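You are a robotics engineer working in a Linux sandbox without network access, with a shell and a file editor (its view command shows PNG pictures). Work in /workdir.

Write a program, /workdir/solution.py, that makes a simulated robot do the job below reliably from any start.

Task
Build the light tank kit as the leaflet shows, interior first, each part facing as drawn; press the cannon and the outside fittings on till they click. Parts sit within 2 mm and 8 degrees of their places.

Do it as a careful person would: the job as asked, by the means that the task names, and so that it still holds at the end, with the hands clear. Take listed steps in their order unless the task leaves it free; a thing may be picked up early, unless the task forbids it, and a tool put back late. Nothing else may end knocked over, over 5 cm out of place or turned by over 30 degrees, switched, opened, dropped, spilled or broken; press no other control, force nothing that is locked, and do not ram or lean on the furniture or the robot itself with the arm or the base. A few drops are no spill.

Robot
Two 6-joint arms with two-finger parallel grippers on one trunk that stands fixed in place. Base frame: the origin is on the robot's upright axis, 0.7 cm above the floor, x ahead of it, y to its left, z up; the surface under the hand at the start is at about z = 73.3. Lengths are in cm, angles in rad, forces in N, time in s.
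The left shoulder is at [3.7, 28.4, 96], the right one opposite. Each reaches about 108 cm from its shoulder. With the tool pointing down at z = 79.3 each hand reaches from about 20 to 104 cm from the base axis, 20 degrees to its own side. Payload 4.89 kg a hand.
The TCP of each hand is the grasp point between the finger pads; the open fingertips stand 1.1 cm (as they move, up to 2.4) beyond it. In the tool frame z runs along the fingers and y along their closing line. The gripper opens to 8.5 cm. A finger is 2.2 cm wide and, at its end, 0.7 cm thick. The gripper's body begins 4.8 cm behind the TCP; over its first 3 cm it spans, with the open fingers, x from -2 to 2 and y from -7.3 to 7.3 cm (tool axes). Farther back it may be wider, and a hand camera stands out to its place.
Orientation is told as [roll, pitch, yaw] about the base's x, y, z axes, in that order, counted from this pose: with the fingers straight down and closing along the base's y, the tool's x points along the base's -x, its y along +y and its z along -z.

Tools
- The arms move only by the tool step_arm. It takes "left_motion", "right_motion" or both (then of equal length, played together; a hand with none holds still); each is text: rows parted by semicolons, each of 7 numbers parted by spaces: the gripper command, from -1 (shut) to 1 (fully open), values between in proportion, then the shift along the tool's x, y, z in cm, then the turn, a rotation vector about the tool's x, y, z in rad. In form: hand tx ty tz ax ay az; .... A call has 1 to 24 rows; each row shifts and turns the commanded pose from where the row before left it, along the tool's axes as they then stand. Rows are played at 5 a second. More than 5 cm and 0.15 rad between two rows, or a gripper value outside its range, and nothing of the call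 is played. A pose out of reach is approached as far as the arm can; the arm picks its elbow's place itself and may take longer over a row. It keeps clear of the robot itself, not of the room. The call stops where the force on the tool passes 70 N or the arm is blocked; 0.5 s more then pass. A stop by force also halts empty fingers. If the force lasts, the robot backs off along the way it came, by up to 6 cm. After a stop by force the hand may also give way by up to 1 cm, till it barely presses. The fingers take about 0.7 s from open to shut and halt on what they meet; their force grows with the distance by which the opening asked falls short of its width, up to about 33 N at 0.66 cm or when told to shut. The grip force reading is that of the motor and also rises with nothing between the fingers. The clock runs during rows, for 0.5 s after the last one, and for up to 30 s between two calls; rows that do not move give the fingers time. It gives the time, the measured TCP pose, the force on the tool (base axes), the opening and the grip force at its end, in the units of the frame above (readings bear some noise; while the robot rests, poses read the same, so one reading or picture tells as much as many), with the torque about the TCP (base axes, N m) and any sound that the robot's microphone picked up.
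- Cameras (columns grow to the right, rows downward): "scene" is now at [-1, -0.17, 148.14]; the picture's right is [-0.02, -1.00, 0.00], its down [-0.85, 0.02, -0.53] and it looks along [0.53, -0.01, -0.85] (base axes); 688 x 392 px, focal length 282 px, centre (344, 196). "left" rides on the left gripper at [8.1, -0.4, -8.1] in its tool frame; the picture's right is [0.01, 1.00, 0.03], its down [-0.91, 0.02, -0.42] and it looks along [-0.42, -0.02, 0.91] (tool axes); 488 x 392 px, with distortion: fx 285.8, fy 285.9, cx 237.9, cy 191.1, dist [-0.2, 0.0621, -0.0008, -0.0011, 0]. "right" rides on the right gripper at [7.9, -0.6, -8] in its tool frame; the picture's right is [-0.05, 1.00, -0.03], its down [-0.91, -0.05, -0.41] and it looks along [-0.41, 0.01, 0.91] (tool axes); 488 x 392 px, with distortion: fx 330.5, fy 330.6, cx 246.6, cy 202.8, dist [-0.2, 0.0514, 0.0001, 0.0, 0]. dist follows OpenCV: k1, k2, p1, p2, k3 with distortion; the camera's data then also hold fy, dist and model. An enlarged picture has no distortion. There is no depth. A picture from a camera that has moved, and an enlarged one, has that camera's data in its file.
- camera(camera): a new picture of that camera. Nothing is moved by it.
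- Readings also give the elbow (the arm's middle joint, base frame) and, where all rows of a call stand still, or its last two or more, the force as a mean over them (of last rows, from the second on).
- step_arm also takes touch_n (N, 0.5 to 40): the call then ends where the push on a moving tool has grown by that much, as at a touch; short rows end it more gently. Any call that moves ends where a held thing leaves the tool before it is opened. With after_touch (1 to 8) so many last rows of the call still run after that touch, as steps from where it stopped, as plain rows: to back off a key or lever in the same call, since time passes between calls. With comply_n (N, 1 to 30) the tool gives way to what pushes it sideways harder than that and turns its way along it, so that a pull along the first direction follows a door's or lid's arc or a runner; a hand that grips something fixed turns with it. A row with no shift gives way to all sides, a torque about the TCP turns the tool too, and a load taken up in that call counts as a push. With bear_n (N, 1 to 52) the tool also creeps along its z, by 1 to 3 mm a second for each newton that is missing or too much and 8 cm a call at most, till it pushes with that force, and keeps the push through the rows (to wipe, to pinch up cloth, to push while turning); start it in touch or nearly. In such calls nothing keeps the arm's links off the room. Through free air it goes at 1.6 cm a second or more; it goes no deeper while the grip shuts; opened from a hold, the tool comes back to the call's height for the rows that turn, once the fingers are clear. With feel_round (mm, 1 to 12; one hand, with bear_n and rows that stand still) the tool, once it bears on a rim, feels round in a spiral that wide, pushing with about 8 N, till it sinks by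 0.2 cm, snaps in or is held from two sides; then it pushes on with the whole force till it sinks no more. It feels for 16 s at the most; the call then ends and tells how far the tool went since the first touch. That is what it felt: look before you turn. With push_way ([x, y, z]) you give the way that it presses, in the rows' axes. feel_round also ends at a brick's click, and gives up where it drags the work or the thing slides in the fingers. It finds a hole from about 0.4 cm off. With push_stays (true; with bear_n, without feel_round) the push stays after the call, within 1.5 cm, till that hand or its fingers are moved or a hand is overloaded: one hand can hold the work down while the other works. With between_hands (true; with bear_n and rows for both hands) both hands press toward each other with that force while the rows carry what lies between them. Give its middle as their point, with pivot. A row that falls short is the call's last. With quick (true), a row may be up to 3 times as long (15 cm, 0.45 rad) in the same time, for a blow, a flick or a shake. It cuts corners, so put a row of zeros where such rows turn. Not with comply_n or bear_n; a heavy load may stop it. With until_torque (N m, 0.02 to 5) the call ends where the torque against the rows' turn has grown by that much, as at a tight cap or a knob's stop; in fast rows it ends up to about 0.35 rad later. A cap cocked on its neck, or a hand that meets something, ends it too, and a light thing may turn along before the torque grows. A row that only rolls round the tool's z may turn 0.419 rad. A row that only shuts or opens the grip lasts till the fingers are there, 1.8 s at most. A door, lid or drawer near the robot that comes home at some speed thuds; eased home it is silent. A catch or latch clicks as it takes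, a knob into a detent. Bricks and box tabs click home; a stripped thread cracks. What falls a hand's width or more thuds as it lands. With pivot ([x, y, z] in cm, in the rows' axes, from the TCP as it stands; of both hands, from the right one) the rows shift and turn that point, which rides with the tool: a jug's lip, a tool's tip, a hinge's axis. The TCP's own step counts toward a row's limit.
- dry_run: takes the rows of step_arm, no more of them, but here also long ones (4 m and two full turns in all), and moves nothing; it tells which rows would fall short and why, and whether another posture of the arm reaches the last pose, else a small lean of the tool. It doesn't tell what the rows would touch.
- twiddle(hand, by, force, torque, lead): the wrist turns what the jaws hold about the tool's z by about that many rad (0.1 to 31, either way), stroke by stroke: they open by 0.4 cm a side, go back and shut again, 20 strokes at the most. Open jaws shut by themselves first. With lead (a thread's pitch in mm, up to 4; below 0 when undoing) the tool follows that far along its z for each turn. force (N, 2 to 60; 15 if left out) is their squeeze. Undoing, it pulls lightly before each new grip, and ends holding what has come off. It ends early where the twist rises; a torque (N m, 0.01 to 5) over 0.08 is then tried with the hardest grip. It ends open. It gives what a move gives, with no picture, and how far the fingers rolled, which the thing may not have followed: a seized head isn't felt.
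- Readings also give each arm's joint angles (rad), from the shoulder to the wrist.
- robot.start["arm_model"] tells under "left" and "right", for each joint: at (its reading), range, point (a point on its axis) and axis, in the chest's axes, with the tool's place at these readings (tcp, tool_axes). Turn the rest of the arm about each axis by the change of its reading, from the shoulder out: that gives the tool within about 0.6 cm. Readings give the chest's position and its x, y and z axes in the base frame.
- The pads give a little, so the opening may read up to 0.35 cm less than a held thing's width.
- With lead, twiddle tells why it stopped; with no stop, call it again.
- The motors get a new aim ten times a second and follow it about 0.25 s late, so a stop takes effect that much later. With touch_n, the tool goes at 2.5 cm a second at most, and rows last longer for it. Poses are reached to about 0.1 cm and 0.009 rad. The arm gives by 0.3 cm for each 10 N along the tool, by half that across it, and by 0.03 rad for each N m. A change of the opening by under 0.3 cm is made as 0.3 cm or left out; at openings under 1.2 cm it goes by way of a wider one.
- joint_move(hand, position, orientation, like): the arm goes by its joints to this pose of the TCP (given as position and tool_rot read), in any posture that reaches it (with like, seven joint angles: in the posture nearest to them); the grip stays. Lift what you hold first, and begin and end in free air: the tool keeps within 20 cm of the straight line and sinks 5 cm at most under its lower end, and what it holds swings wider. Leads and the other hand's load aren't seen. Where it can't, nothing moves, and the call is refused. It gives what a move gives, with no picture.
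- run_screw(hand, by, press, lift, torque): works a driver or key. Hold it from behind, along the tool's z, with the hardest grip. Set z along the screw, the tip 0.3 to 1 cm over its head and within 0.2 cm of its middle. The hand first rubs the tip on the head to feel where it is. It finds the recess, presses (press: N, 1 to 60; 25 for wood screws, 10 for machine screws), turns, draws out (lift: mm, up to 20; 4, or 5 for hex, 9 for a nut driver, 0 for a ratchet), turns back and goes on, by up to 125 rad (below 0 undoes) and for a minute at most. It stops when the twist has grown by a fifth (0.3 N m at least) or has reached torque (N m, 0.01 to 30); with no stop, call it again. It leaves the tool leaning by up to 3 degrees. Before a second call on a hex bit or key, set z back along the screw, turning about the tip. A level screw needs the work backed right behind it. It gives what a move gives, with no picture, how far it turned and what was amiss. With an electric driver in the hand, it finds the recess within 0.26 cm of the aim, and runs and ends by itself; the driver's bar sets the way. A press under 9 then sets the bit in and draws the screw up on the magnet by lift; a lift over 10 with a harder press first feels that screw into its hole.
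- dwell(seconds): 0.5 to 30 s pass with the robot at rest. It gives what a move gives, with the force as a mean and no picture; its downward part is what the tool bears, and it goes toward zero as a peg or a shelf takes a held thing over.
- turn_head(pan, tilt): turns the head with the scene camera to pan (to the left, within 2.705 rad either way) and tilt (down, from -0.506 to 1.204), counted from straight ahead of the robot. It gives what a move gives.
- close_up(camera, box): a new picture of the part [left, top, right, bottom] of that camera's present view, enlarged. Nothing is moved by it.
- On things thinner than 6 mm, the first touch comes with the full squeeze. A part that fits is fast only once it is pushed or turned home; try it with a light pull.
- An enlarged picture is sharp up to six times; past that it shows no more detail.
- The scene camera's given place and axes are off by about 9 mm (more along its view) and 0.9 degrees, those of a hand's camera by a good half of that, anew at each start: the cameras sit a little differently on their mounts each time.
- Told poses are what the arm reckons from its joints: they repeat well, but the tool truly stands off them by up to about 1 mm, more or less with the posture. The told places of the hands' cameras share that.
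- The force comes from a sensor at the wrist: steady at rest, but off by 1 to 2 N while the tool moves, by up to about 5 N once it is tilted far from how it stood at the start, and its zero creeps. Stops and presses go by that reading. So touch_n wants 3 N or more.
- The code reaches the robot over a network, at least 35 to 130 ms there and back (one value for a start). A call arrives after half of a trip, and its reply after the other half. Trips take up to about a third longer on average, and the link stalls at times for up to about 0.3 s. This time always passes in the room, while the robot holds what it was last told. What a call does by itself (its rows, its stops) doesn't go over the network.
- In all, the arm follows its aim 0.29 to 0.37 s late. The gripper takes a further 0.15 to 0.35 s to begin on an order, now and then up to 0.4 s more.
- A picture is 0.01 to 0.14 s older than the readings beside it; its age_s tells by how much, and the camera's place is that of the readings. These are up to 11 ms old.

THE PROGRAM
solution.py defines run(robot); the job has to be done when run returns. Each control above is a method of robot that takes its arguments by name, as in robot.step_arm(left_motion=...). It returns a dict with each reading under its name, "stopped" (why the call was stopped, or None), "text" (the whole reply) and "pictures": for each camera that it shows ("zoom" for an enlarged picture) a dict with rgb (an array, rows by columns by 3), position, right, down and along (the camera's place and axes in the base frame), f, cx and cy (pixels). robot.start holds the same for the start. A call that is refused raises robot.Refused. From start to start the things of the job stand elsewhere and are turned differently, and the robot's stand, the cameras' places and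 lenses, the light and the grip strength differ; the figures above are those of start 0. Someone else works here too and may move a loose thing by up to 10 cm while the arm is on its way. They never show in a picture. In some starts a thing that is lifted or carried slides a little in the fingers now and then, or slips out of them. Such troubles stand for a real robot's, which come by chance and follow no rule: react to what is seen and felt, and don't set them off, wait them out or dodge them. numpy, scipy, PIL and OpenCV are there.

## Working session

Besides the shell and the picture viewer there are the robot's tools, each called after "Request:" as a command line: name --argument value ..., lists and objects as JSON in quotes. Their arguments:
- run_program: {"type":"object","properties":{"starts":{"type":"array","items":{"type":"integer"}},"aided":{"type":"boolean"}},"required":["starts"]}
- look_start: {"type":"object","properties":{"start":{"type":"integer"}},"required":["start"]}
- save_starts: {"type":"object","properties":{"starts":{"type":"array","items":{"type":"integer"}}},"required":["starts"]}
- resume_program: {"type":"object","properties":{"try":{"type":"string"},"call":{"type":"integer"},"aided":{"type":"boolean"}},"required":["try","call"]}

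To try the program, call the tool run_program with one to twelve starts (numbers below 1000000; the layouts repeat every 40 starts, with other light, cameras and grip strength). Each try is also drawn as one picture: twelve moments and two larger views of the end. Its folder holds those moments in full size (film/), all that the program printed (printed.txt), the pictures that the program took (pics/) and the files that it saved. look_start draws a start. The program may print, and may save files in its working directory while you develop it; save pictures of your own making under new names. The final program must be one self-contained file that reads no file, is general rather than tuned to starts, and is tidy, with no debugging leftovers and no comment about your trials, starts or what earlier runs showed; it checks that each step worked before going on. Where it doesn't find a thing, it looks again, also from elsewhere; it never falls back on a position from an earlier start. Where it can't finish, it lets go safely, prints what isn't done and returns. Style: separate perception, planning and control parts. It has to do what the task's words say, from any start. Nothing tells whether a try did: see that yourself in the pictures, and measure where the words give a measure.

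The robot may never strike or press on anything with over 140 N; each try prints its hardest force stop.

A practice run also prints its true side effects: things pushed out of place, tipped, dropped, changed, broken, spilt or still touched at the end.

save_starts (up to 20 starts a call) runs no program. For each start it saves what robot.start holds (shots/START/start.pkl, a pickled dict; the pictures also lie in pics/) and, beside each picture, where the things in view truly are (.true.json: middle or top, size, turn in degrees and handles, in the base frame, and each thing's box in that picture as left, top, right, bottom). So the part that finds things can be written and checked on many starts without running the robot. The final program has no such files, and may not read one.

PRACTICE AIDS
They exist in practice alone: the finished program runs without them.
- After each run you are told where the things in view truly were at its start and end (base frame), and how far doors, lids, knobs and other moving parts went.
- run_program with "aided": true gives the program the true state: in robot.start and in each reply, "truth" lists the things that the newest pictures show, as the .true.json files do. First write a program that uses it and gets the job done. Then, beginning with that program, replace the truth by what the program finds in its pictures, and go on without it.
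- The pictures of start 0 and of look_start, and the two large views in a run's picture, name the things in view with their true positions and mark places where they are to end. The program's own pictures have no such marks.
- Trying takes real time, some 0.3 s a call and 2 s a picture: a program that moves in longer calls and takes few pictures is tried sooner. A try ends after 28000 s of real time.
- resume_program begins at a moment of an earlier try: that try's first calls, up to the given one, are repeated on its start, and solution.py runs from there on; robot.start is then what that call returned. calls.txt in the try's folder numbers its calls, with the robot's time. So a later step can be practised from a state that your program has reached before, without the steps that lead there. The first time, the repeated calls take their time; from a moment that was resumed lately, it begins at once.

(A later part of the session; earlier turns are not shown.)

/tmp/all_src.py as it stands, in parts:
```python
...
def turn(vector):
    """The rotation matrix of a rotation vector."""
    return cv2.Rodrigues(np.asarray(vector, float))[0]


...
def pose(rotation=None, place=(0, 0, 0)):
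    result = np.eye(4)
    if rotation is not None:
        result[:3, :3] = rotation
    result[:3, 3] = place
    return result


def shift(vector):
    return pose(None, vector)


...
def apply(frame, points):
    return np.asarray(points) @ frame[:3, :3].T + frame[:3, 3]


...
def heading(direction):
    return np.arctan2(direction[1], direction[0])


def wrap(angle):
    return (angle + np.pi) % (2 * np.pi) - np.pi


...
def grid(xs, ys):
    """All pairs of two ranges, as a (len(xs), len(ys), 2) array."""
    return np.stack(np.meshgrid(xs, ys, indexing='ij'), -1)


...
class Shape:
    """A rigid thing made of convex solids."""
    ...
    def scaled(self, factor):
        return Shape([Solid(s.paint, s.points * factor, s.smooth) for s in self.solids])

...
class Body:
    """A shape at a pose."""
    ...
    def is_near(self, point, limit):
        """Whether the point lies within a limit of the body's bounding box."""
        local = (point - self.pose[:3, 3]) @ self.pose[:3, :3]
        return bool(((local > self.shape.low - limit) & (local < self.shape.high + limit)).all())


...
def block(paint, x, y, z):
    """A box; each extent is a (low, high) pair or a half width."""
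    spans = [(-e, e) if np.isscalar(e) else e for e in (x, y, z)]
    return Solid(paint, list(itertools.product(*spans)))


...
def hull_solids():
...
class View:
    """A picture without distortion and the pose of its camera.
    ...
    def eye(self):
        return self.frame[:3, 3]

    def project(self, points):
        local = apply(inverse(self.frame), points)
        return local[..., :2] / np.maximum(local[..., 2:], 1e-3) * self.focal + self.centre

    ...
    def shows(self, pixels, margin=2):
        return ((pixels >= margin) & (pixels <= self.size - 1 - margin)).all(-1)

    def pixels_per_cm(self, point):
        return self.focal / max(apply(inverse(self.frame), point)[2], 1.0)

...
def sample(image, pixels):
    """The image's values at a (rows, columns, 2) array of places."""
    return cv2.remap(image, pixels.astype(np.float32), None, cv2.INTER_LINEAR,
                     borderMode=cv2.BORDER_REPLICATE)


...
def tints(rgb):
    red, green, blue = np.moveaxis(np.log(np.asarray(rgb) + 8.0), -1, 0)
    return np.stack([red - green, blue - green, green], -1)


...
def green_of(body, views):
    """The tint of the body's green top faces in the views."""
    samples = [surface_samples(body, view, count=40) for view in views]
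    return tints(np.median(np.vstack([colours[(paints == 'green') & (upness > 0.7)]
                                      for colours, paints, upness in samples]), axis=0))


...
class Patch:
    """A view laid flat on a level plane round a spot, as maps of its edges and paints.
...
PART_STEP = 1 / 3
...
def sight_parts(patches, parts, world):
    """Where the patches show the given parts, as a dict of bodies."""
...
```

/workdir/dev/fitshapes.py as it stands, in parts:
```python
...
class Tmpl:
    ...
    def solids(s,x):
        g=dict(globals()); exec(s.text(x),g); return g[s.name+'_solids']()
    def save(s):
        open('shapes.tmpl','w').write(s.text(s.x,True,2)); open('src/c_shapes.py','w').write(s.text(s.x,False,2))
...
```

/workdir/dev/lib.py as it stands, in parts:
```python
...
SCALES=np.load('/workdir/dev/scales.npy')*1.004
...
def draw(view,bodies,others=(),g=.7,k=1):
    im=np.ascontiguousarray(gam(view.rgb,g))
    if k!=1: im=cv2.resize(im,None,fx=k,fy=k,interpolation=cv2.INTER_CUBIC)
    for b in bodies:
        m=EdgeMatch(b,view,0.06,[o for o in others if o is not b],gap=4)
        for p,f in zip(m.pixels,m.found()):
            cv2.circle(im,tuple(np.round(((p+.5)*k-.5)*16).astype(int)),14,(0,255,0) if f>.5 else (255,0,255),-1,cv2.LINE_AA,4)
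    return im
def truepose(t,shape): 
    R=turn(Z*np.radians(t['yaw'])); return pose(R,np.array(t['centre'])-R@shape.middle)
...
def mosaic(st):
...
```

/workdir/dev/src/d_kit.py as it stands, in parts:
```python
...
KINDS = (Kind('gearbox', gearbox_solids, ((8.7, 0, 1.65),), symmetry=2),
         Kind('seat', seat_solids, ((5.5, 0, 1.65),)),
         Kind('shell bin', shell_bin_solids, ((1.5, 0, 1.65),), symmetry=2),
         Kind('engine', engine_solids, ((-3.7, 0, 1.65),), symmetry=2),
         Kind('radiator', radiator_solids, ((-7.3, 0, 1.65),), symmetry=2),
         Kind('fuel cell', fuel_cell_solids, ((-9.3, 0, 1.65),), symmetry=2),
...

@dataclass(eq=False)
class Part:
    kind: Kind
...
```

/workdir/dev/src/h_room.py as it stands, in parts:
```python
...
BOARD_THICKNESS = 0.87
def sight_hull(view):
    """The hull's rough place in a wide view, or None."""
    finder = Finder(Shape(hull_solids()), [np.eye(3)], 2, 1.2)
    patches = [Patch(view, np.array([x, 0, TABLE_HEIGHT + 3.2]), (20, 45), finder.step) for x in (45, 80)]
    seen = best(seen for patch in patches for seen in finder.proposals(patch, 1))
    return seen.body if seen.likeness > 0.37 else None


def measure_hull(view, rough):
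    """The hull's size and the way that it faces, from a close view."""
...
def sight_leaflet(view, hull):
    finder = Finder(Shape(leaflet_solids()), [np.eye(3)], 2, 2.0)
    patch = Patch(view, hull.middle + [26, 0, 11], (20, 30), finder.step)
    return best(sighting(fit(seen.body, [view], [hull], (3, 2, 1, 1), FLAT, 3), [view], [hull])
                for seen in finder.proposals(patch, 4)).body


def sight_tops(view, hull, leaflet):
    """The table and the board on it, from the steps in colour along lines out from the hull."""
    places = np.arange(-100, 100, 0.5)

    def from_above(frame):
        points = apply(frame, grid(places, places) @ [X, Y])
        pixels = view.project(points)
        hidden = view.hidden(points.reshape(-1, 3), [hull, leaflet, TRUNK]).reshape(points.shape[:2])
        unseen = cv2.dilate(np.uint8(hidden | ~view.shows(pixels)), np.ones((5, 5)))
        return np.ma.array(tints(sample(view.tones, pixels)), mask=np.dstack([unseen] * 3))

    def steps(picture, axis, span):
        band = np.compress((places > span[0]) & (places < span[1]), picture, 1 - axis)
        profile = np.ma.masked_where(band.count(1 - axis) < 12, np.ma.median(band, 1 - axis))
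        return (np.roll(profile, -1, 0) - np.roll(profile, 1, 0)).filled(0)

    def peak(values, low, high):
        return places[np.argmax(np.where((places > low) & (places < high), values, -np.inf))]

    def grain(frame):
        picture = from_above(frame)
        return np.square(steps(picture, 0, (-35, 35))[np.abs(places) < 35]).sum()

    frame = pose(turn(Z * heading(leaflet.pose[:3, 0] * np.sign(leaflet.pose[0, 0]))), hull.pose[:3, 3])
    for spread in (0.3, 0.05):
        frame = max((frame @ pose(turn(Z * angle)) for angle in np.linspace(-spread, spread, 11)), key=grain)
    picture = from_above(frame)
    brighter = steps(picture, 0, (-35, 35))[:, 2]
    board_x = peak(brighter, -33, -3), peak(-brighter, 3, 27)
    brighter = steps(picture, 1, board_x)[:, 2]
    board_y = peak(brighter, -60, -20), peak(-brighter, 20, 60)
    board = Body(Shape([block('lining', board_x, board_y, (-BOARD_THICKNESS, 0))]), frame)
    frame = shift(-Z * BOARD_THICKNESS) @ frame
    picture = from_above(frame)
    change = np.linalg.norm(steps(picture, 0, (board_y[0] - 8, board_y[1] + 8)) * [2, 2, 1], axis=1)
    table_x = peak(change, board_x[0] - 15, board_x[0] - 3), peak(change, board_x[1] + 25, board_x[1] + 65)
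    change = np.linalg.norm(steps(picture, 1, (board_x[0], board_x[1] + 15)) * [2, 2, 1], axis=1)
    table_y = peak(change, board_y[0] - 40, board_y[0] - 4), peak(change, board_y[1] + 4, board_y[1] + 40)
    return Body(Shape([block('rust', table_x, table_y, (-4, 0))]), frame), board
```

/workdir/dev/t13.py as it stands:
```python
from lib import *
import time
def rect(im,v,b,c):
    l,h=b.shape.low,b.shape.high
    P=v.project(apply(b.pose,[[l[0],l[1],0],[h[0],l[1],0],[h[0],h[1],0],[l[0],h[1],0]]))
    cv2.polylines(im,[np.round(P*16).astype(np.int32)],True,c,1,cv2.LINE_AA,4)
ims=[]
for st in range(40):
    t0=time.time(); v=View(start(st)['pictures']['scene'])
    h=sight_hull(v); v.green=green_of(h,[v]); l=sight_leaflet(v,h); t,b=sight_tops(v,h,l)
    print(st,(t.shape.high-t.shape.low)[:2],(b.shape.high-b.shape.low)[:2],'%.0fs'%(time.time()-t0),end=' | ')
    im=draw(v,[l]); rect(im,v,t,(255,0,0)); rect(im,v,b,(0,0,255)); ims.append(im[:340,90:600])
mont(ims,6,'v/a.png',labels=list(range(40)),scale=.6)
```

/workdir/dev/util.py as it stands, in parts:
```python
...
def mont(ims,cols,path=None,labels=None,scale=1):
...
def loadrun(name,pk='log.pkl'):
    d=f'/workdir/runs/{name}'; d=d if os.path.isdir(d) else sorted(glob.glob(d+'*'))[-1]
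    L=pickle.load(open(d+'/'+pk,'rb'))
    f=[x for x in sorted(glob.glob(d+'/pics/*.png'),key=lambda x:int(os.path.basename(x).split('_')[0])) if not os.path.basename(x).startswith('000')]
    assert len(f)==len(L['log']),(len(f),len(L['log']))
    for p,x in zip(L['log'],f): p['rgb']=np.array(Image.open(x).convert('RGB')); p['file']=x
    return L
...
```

View /workdir/dev/v/a.png

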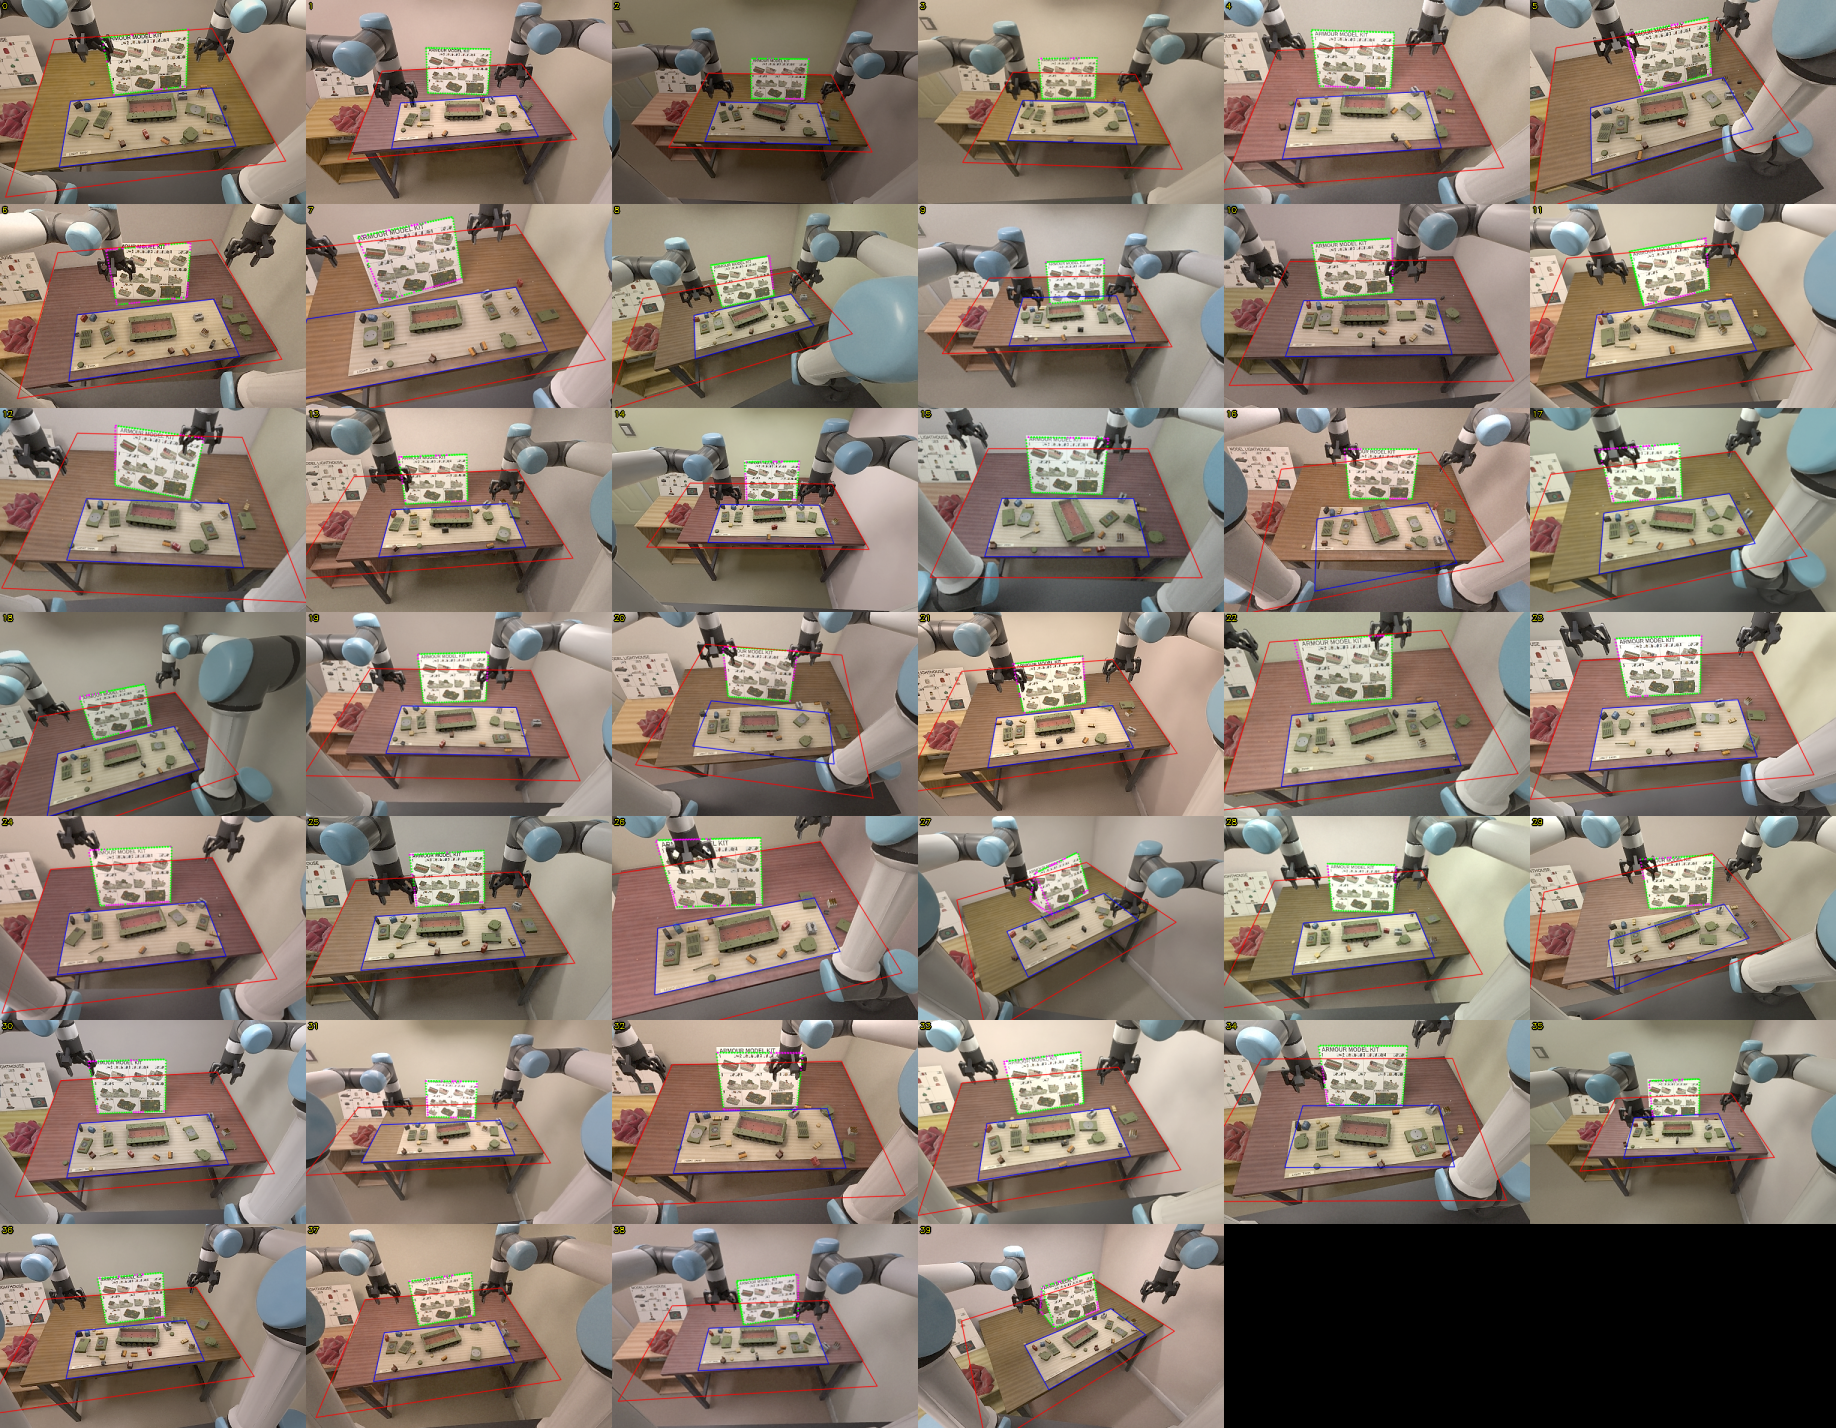

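```bash
cd /workdir/dev; python - <<'E'
s=open('src/h_room.py').read()
i=s.index('def sight_tops')
s=s[:i]+'''def sight_tops(view, hull, leaflet):
    """The table and the board on it, from the steps in colour along lines out from the hull."""
    places = np.arange(-100, 100, 0.5)

    def from_above(frame):
        points = apply(frame, grid(places, places) @ [X, Y])
        pixels = view.project(points)
        hidden = view.hidden(points.reshape(-1, 3), [hull, leaflet, TRUNK]).reshape(points.shape[:2])
        unseen = cv2.dilate(np.uint8(hidden | ~view.shows(pixels)), np.ones((9, 9)))
        return np.ma.array(sample(view.tones, pixels), mask=np.dstack([unseen] * 3))

    def steps(picture, axis, span, average=np.ma.median):
        band = np.compress((places > span[0]) & (places < span[1]), picture, 1 - axis)
        rises = np.roll(band, -1, axis) - np.roll(band, 1, axis)
        return np.ma.masked_where(rises.count(1 - axis) < 16, average(rises, 1 - axis)).filled(0)

    def peak(values, low, high):
        return places[np.argmax(np.where((places > low) & (places < high), values, -np.inf))]

    def squareness(frame):
        return np.square(steps(from_above(frame), 0, (-35, 35), np.ma.mean)[np.abs(places + 18) < 18]).sum()

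    frame = pose(turn(Z * heading(leaflet.pose[:3, 0] * np.sign(leaflet.pose[0, 0]))), hull.pose[:3, 3])
    for spread in (0.45, 0.05):
        frame = max((frame @ pose(turn(Z * angle)) for angle in np.linspace(-spread, spread, 15)), key=squareness)
    picture = from_above(frame)
    paler = steps(picture, 0, (-35, 35))[:, 2]
    board_x = peak(paler, -30, -8), peak(-paler, 3, 22)
    paler = steps(picture, 1, board_x)[:, 2]
    board_y = peak(paler, -52, -26), peak(-paler, 26, 52)
    board = Body(Shape([block('lining', board_x, board_y, (-BOARD_THICKNESS, 0))]), frame)
    frame = shift(-Z * BOARD_THICKNESS) @ frame
    picture = from_above(frame)
    picture = np.ma.array(tints(picture) * [3, 3, 1], mask=picture.mask)
    change = np.linalg.norm(steps(picture, 0, (board_y[0] - 8, board_y[1] + 8)), axis=1)
    table_x = peak(change, board_x[0] - 12, board_x[0] - 2.5), peak(change, board_x[1] + 28, board_x[1] + 58)
    change = np.linalg.norm(steps(picture, 1, (board_x[0], board_x[1] + 15)), axis=1)
    table_y = peak(change, board_y[0] - 35, board_y[0] - 5), peak(change, board_y[1] + 5, board_y[1] + 35)
    return Body(Shape([block('rust', table_x, table_y, (-4, 0))]), frame), board


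'''
open('src/h_room.py','w').write(s)
E
sed -i "s/print(st,.*/print(st,np.r_[t.shape.low[:2],t.shape.high[:2],b.shape.low[:2],b.shape.high[:2]].round().astype(int).tolist(),end=' | ')/" t13.py; python t13.py
```

```text
0 [-26, -58, 56, 63, -20, -38, 12, 43] | 1 [-22, -58, 58, 62, -18, -38, 14, 41] | 2 [-24, -60, 55, 62, -20, -38, 12, 40] | 3 [-22, -62, 57, 59, -17, -42, 14, 38] | 4 [-26, -59, 54, 61, -21, -37, 9, 38] | 5 [-24, -63, 57, 58, -18, -40, 12, 36] | 6 [-20, -59, 58, 62, -16, -38, 16, 40] | 7 [-24, -65, 59, 60, -20, -43, 12, 38] | 8 [-21, -60, 57, 59, -16, -38, 14, 37] | 9 [-26, -64, 54, 56, -20, -42, 10, 34] | 10 [-24, -63, 70, 56, -20, -40, 12, 36] | 11 [-22, -58, 64, 62, -18, -38, 13, 41] | 12 [-24, -60, 54, 58, -20, -39, 10, 36] | 13 [-24, -61, 56, 60, -20, -39, 12, 38] | 14 [-24, -63, 59, 60, -20, -42, 12, 38] | 15 [-20, -58, 62, 64, -14, -36, 16, 42] | 16 [-22, -58, 58, 62, -16, -36, 13, 38] | 17 [-22, -61, 60, 62, -16, -38, 14, 39] | 18 [-22, -61, 58, 59, -18, -40, 14, 40] | 19 [-22, -61, 58, 58, -18, -40, 13, 36] | 20 [-22, -62, 56, 56, -18, -42, 14, 37] | 21 [-22, -62, 56, 56, -17, -40, 12, 35] | 22 [-22, -58, 57, 61, -16, -35, 12, 38] | 23 [-23, -60, 56, 59, -18, -38, 12, 38] | 24 [-24, -58, 56, 62, -20, -39, 12, 41] | 25 [-24, -62, 58, 60, -18, -40, 12, 37] | 26 [-29, -59, 56, 60, -18, -38, 12, 38] | 27 [-30, -66, 51, 58, -26, -44, 6, 36] | 28 [-22, -60, 57, 58, -17, -38, 12, 36] | 29 [-18, -63, 68, 63, -10, -39, 13, 32] | 30 [-22, -60, 58, 62, -18, -38, 12, 40] | 31 [-25, -64, 58, 60, -20, -42, 12, 38] | 32 [-22, -61, 62, 62, -18, -39, 14, 40] | 33 [-24, -60, 56, 61, -18, -38, 11, 37] | 34 [-24, -64, 58, 58, -19, -42, 12, 36] | 35 [-24, -64, 60, 62, -18, -40, 14, 38] | 36 [-22, -58, 58, 64, -17, -35, 12, 40] | 37 [-22, -61, 58, 60, -18, -40, 14, 38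] | 38 [-26, -62, 62, 56, -22, -40, 13, 35] | 39 [-22, -64, 58, 57, -16, -42, 14, 34] | 
```

View /workdir/dev/v/a.png

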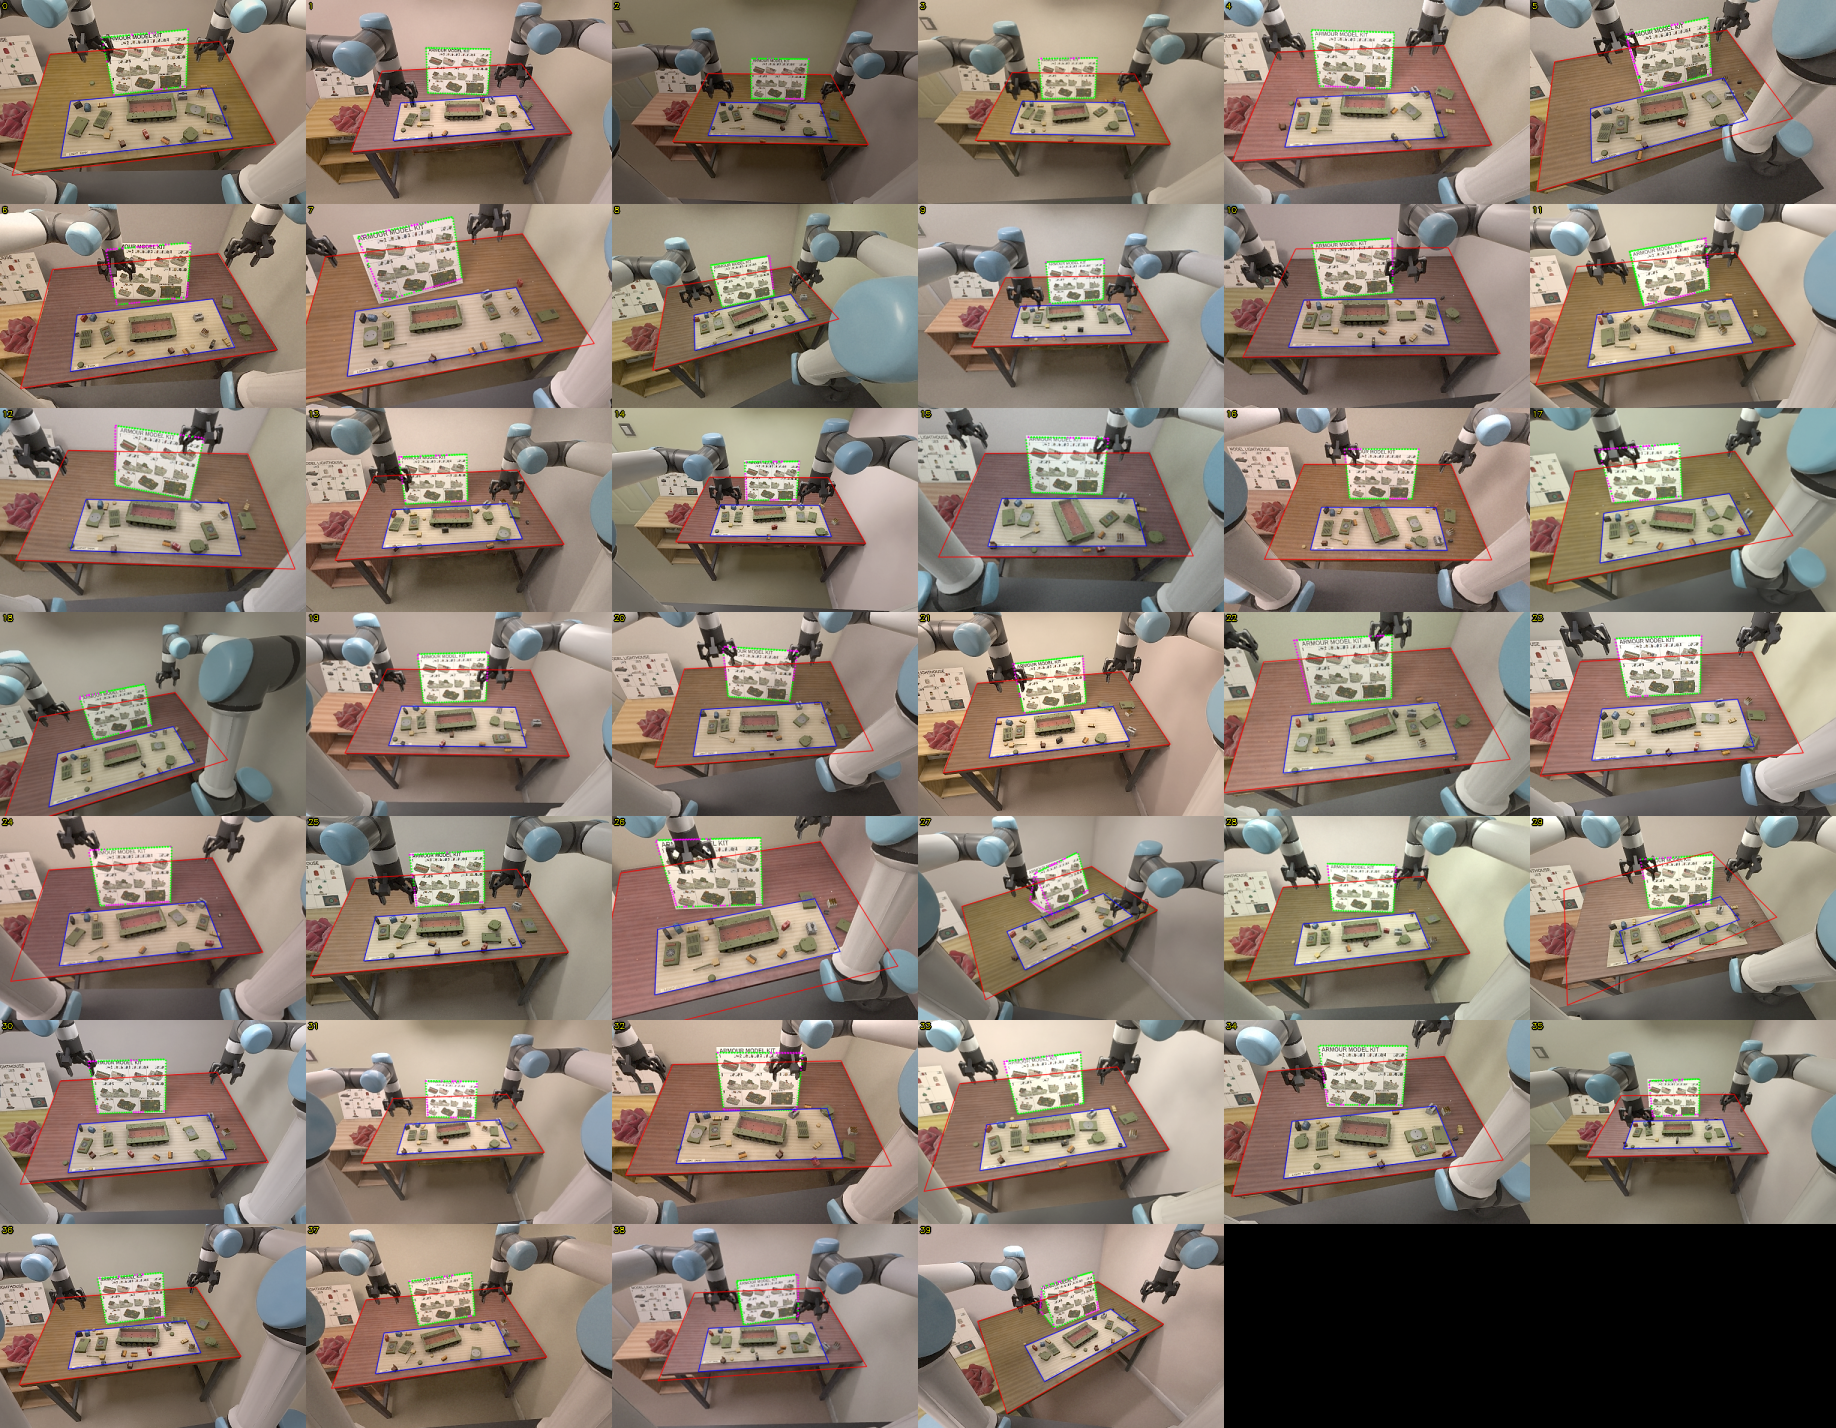

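```bash
cd /workdir/dev; python - <<'E'
s=open('src/h_room.py').read()
s=s.replace("(-35, 35), np.ma.mean)[np.abs(places + 18) < 18]","(-40, 40), np.ma.sum)[np.abs(places + 4) < 24]")
s=s.replace("""    picture = from_above(frame)
    paler = steps""","""    picture = from_above(frame) ** 3
    paler = steps""")
open('src/h_room.py','w').write(s)
E
sed -i "s/print(st,.*/print(st,np.r_[t.shape.high[:2]-t.shape.low[:2],b.shape.high[:2]-b.shape.low[:2]].round().astype(int).tolist(),end=' | ')/" t13.py; python t13.py
cat > t14.py <<'E'
from lib import *
import time
ERR=pickle.load(open('scene_err.pkl','rb'))
TN={'gearbox':'model gearbox','seat':'model seat','shell bin':'shell bin','engine':'model engine','radiator':'model radiator','fuel cell':'model fuel cell','nose deck':'tank nose deck','turret deck':'tank turret deck','grille deck':'tank grille deck','exhaust deck':'tank exhaust deck','turret':'tank turret','cannon':'model cannon','cupola':'tank cupola','searchlight':'model searchlight','hatch':'round tank hatch','crate':'model locker','drum':'model fuel drum'}
st=0
L=loadrun(f'008_start{st}'); print(L.keys()); print([ (p['tag'],p['box'],p['rgb'].shape) for p in L['log']][:6],len(L['log'])); print(L['truth'][0] if L.get('truth') else None); print(L['log'][3].keys()); print(ERR[0])
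E
python t14.py; cat t11.py
```

```text
0 [82, 120, 32, 80] | 1 [80, 120, 32, 78] | 2 [79, 121, 30, 78] | 3 [79, 121, 31, 79] | 4 [80, 120, 30, 75] | 5 [81, 122, 30, 76] | 6 [78, 120, 31, 79] | 7 [84, 124, 32, 80] | 8 [78, 118, 30, 76] | 9 [79, 120, 30, 75] | 10 [93, 120, 30, 76] | 11 [86, 120, 31, 78] | 12 [78, 118, 29, 74] | 13 [81, 121, 30, 76] | 14 [84, 123, 32, 80] | 15 [82, 122, 31, 78] | 16 [80, 120, 30, 74] | 17 [81, 123, 30, 77] | 18 [80, 120, 31, 80] | 19 [80, 119, 30, 75] | 20 [78, 118, 30, 78] | 21 [78, 118, 30, 76] | 22 [78, 118, 29, 74] | 23 [79, 120, 30, 76] | 24 [80, 120, 32, 80] | 25 [82, 122, 30, 77] | 26 [86, 120, 30, 76] | 27 [81, 123, 32, 75] | 28 [80, 118, 30, 74] | 29 [79, 121, 30, 78] | 30 [80, 122, 31, 79] | 31 [82, 124, 32, 80] | 32 [84, 123, 32, 78] | 33 [80, 121, 30, 74] | 34 [81, 122, 31, 78] | 35 [84, 125, 30, 77] | 36 [80, 122, 30, 75] | 37 [80, 121, 31, 78] | 38 [84, 118, 29, 74] | 39 [80, 121, 30, 76] | dict_keys(['log', 'mount', 'truth'])
from lib import *
PO=pickle.load(open('poses0.pkl','rb')); v=View(mosaic(0)[0],pickle.load(open('scene_err.pkl','rb'))[0]); ref=np.array([105,100,60.])
def tt(c): x=np.log((c+8)/(ref+8)); return np.round([x[0]-x[1],x[2]-x[1],x[1]],2)
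for n in ('crate','drum'):
  for T in PO[n]:
    b=fit(Body(Shape(globals()[n+'_solids']()).scaled(1.051),T),[v]); p=v.project(b.points); G=np.stack(np.meshgrid(*[np.arange(a,c) for a,c in zip(p.min(0),p.max(0))]),-1).reshape(-1,2)
    _,so,no=b.cast(v.eye,v.rays(G)); no=no@T[:3,:3].T; c=v.tones[G[:,1].astype(int),G[:,0].astype(int)]
    print(n,[(b.shape.paints[i],tt(np.median(c[(so==i)&(no[:,2]>.7)],0))) for i in (0,1)])
print('board',tt(v.tones[tuple(v.project(np.array([36,10,74.2]))[::-1].astype(int))]),'paper',tt(np.percentile(v.tones[500:600,1600:1800].reshape(-1,3),80,axis=0)))
print([j['range'] for j in start(0)['arm_model']['left']['joints']] if 'joints' in start(0)['arm_model']['left'] else start(0)['arm_model']['left']['range'])
L=loadrun('004')['log']; mont([gam(p['rgb'])[60:340,100:400] for p in L if p['tag'] in('drumA','crateL')],4,'v/a.png')Traceback (most recent call last):
  File "/workdir/dev/t14.py", line 6, in <module>
    L=loadrun(f'008_start{st}'); print(L.keys()); print([ (p['tag'],p['box'],p['rgb'].shape) for p in L['log']][:6],len(L['log'])); print(L['truth'][0] if L.get('truth') else None); print(L['log'][3].keys()); print(ERR[0])
                                                                    ~^^^^^^^
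KeyError: 'box'
```

```bash
cd /workdir/dev; python - <<'E'
from lib import *
L=loadrun('008_start0'); print(len(L['log']),L['log'][3].keys(), L['log'][3]['box'],L['log'][3]['rgb'].shape); print(type(L['truth'])); 
print(str(L['truth'])[:900])
E
sed -n '/^def run/,$p' /workdir/runs/008_start0/solution.py; grep -l scene_err *.py
```

```text
10 dict_keys(['position', 'right', 'down', 'along', 'f', 'cx', 'cy', 'age_s', 'tag', 'box', 'rgb', 'file']) [137, 156, 276, 236] (392, 688, 3)
<class 'list'>
[{'name': 'tank lower hull', 'centre': [49.2, -0.6, 76.8], 'size': [25.4, 14.3, 5.2], 'yaw': -86.0, 'tilt': 0, 'foot_top_z': [74.2, 79.4]}, {'name': 'model gearbox', 'centre': [50.2, 32.8, 75.9], 'size': [2.7, 3.6, 3.6], 'yaw': -84.0, 'tilt': 0, 'foot_top_z': [74.2, 77.7]}, {'name': 'model seat', 'centre': [30.0, 13.0, 76.1], 'size': [2.5, 2.7, 3.9], 'yaw': -64.0, 'tilt': 0, 'foot_top_z': [74.2, 78.0]}, {'name': 'shell bin', 'centre': [59.2, -27.7, 76.0], 'size': [3.6, 3.4, 3.8], 'yaw': -26.0, 'tilt': 0, 'foot_top_z': [74.2, 77.9]}, {'name': 'model engine', 'centre': [57.5, -17.7, 76.0], 'size': [5.0, 3.6, 3.7], 'yaw': 92.0, 'tilt': 0, 'foot_top_z': [74.2, 77.8]}, {'name': 'model radiator', 'centre': [51.7, 37.8, 76.0], 'size': [1.5, 3.8, 3.7], 'yaw': 35.0, 'tilt': 0, 'foot_top_z': [74.2, 77.8]}, {'name': 'model fuel cell', 'centre': [34.3, 2.2, 75.9], 'size': [1.7, 3.8, 3.6], 'yaw': 118
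def run(robot):
    b=Bot(robot); T={t['name']:t for t in robot.start['truth']}
    for k,s in (('left',1),('right',-1)): b.go(k,pose(DOWN,[42,22*s,132]),rest=0)
    r=robot.turn_head(pan=0,tilt=.9); r=robot.camera(camera='scene'); b.log.append(dict(r['pictures']['scene'],tag='ahead'))
    T.update({t['name']:t for t in r['truth']}); h=np.array(T['tank lower hull']['centre'])
    robot.turn_head(pan=float(np.arctan2(h[1],h[0])),tilt=float(np.arctan2(72,np.hypot(*h[:2])+5)))
    H,W=robot.start['pictures']['scene']['rgb'].shape[:2]; seen={}
    def shot(box,tag):
        r=robot.close_up(camera='scene',box=box); p=dict(r['pictures']['zoom'],tag=tag,box=box); b.log.append(p)
        for t in r['truth']: seen[(t['name'],tuple(np.round(t['centre'])))]=t
        return p
    p=shot([0,0,W,H],'wide'); C=inv(campose(p))
    P=np.array([np.array(t['centre'])+[dx,dy,0] for t in T.values() for dx in (-9,0,9) for dy in (-9,0,9)]+[h+[25,0,15]])
    q=P@C[:3,:3].T+C[:3,3]; u=q[:,:2]/q[:,2:]*p['f']+[p['cx'],p['cy']]
    for i,j in sorted({(int(a//(W/5)),int(c//(H/5))) for a,c in u}):
        if 0<=i<5 and 0<=j<5: shot([int(i*W/5),int(j*H/5),min(W,int((i+1)*W/5)+1),min(H,int((j+1)*H/5)+1)],'tile')
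    robot.start['truth']=list(seen.values()); b.save()
t10.py
t11.py
t12.py
t14.py
```

```bash
cd /workdir/dev; cat >> src/h_room.py <<'E'
def table_patches(view, world):
    """Patches that cover as much of the table as the view shows, in rings round the camera."""
    patches = []
    for distance in np.arange(24.0, 140.0, 16.0):
        for angle in np.arange(-2.0, 2.0, 24 / (distance + 8)):
            spot = np.r_[view.eye[:2], world.level + 1] + distance * turn(Z * angle)[:, 0]
            if world.table.is_near(spot, 8) and view.shows(view.project(spot), -12 * view.pixels_per_cm(spot)):
                patches.append(Patch(view, spot, (9.5, 12.5), PART_STEP))
    return patches


E
cat >> lib.py <<'E'
TN={'gearbox':'model gearbox','seat':'model seat','shell bin':'shell bin','engine':'model engine','radiator':'model radiator','fuel cell':'model fuel cell','nose deck':'tank nose deck','turret deck':'tank turret deck','grille deck':'tank grille deck','exhaust deck':'tank exhaust deck','turret':'tank turret','cannon':'model cannon','cupola':'tank cupola','searchlight':'model searchlight','hatch':'round tank hatch','crate':'model locker','drum':'model fuel drum'}
E
python - <<'E'
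s=open('/workdir/dev/src/d_kit.py').read()
s=s.replace('''@dataclass(eq=False)
class World:''','''def kit_parts(size):
    shapes = {kind: Shape(kind.solids()).scaled(size) for kind in KINDS}
    return [Part(kind, shapes[kind], shift(np.multiply(seat, size))) for kind in KINDS for seat in kind.seats]


@dataclass(eq=False)
class World:''')
open('/workdir/dev/src/d_kit.py','w').write(s)
E
cat > t14.py <<'E'
from lib import *
import time
ERR=pickle.load(open('scene_err.pkl','rb'))
for st in map(int,sys.argv[1:]):
    t0=time.time(); big,w,_=mosaic(st); T=loadrun(f'008_start{st}')['truth']
    wide=View(w,ERR[st]); v=View(big,ERR[st])
    h=sight_hull(wide); wide.green=v.green=green_of(h,[wide]); lk,h=measure_hull(v,h); wide.green=v.green=green_of(h,[v])
    th=[t for t in T if t['name']=='tank lower hull'][0]; s=h.shape.radius/Shape(hull_solids()).radius
    print(st,'hull %.2f size %.3f/%.3f'%(lk,s,SCALES[st]),h.middle-th['centre'],'%.1f'%np.degrees(wrap(heading(h.pose[:3,0])-np.radians(th['yaw']))),'%.0fs'%(time.time()-t0))
    sh=Shape(hull_solids()).scaled(SCALES[st]); h=Body(sh,truepose(th,sh))
    l=sight_leaflet(wide,h); t,b=sight_tops(wide,h,l); W=World(t,b,l,h,SCALES[st],kit_parts(SCALES[st]))
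    t0=time.time(); P=table_patches(v,W); t1=time.time(); B=sight_parts(P,W.parts,W); out=[]
    for p in W.parts:
        c=[t for t in T if t['name']==TN[p.kind.name]]
        good=[s[0] for s in sight_parts.all if s[1].shape is p.shape and any(np.linalg.norm(s[1].middle-t['centre'])<1.5 for t in c)]
        bad=[s[0] for s in sight_parts.all if s[1].shape is p.shape and not any(np.linalg.norm(s[1].middle-t['centre'])<3 for t in c)]
        o='%s %.2f/%.2f'%(p.kind.name[:8],max(good+[0]),max(bad+[0]))
        if p not in B: o+=' MISSING'
        elif c:
            t=min(c,key=lambda t:np.linalg.norm(B[p].middle-t['centre'])); e=np.linalg.norm(B[p].middle-t['centre']); n=2 if p.kind.rivets else p.kind.symmetry
            a=abs(wrap(n*(heading(B[p].pose[:3,0])-np.radians(t['yaw']))))/n; tl=np.degrees(np.arccos(B[p].pose[2,2]))
            if e>1.2: o+=' ERR %.1f'%e
            elif abs(tl-t['tilt'])>12: o+=' TILT %d/%d'%(tl,t['tilt'])
            elif a>.25 and t['tilt']<30 and n<3: o+=' YAW %d'%np.degrees(a)
        out.append(o)
    print('  ',len(P),'%.0f+%.0fs'%(t1-t0,time.time()-t1),'; '.join(out))
    for p in B: p.body=B[p]
    im=draw(v,list(B.values())); px=np.vstack([v.project(b.points) for b in B.values()]); a=np.maximum(px.min(0)-30,0).astype(int); c=(px.max(0)+30).astype(int)
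    Image.fromarray(im[a[1]:c[1],a[0]:c[0]]).save(f'v/s{st}.png')
E
export OMP_NUM_THREADS=1 OPENBLAS_NUM_THREADS=1; (python t14.py 0 1 > o1.txt 2>&1 &) ; python t14.py 2 5; sleep 5; cat o1.txt
```

```text
2 hull 0.57 size 1.000/0.995 [ 1.651 -0.259 -1.689] -0.4 4s
   37 1+34s gearbox 0.58/0.00; seat 0.66/0.41; shell bi 0.38/0.19; engine 0.70/0.33; radiator 0.00/0.53 ERR 41.0; fuel cel 0.26/0.16; nose dec 0.70/0.57; turret d 0.73/0.51; exhaust  0.73/0.53; grille d 0.79/0.31; turret 0.73/0.39; cannon 0.72/0.21; searchli 0.67/0.41; cupola 0.71/0.38; hatch 0.83/0.48; crate 0.00/0.69; crate 0.00/0.69; drum 0.00/0.53; drum 0.00/0.53
5 hull 0.64 size 1.035/1.011 [ 0.55  -0.079 -0.961] -0.0 4s
   38 2+36s gearbox 0.63/0.35; seat 0.58/0.47; shell bi 0.54/0.00; engine 0.74/0.62; radiator 0.00/0.37 ERR 35.7; fuel cel 0.66/0.14; nose dec 0.84/0.51; turret d 0.92/0.42; exhaust  0.85/0.55; grille d 0.80/0.39; turret 0.82/0.35; cannon 0.82/0.16; searchli 0.00/0.60 ERR 78.5; cupola 0.77/0.41; hatch 0.74/0.44; crate 0.00/0.74; crate 0.00/0.74; drum 0.00/0.57; drum 0.00/0.57
0 hull 0.60 size 1.035/1.051 [ 0.15  -0.171 -0.171] -0.4 4s
   37 1+36s gearbox 0.68/0.29; seat 0.68/0.38; shell bi 0.00/0.00 ERR 2.7; engine 0.75/0.43; radiator 0.30/0.46 ERR 83.2; fuel cel 0.57/0.00; nose dec 0.85/0.49; turret d 0.87/0.40; exhaust  0.76/0.52; grille d 0.80/0.29; turret 0.79/0.36; cannon 0.82/0.23; searchli 0.00/0.49 ERR 77.8; cupola 0.65/0.26; hatch 0.86/0.51; crate 0.00/0.76; crate 0.00/0.76; drum 0.00/0.76; drum 0.00/0.76
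1 hull 0.60 size 1.000/0.970 [ 1.538 -0.027 -1.422] 0.2 4s
   34 1+31s gearbox 0.56/0.16; seat 0.68/0.46; shell bi 0.46/0.28; engine 0.75/0.00; radiator 0.77/0.48; fuel cel 0.54/0.25; nose dec 0.55/0.52; turret d 0.85/0.40; exhaust  0.76/0.42; grille d 0.76/0.38; turret 0.79/0.34; cannon 0.70/0.21; searchli 0.48/0.52; cupola 0.63/0.32; hatch 0.84/0.49; crate 0.00/0.67; crate 0.00/0.67; drum 0.00/0.68; drum 0.00/0.68
```

```bash
cd /workdir/dev; python - <<'E'
from util import *
ims=[np.array(Image.open(f'v/s{s}.png')) for s in (0,5,2)]; print([i.shape for i in ims]); mont(ims,1,'v/a.png')
E
```

```text
[(722, 1580, 3), (898, 1684, 3), (606, 1136, 3)]
```

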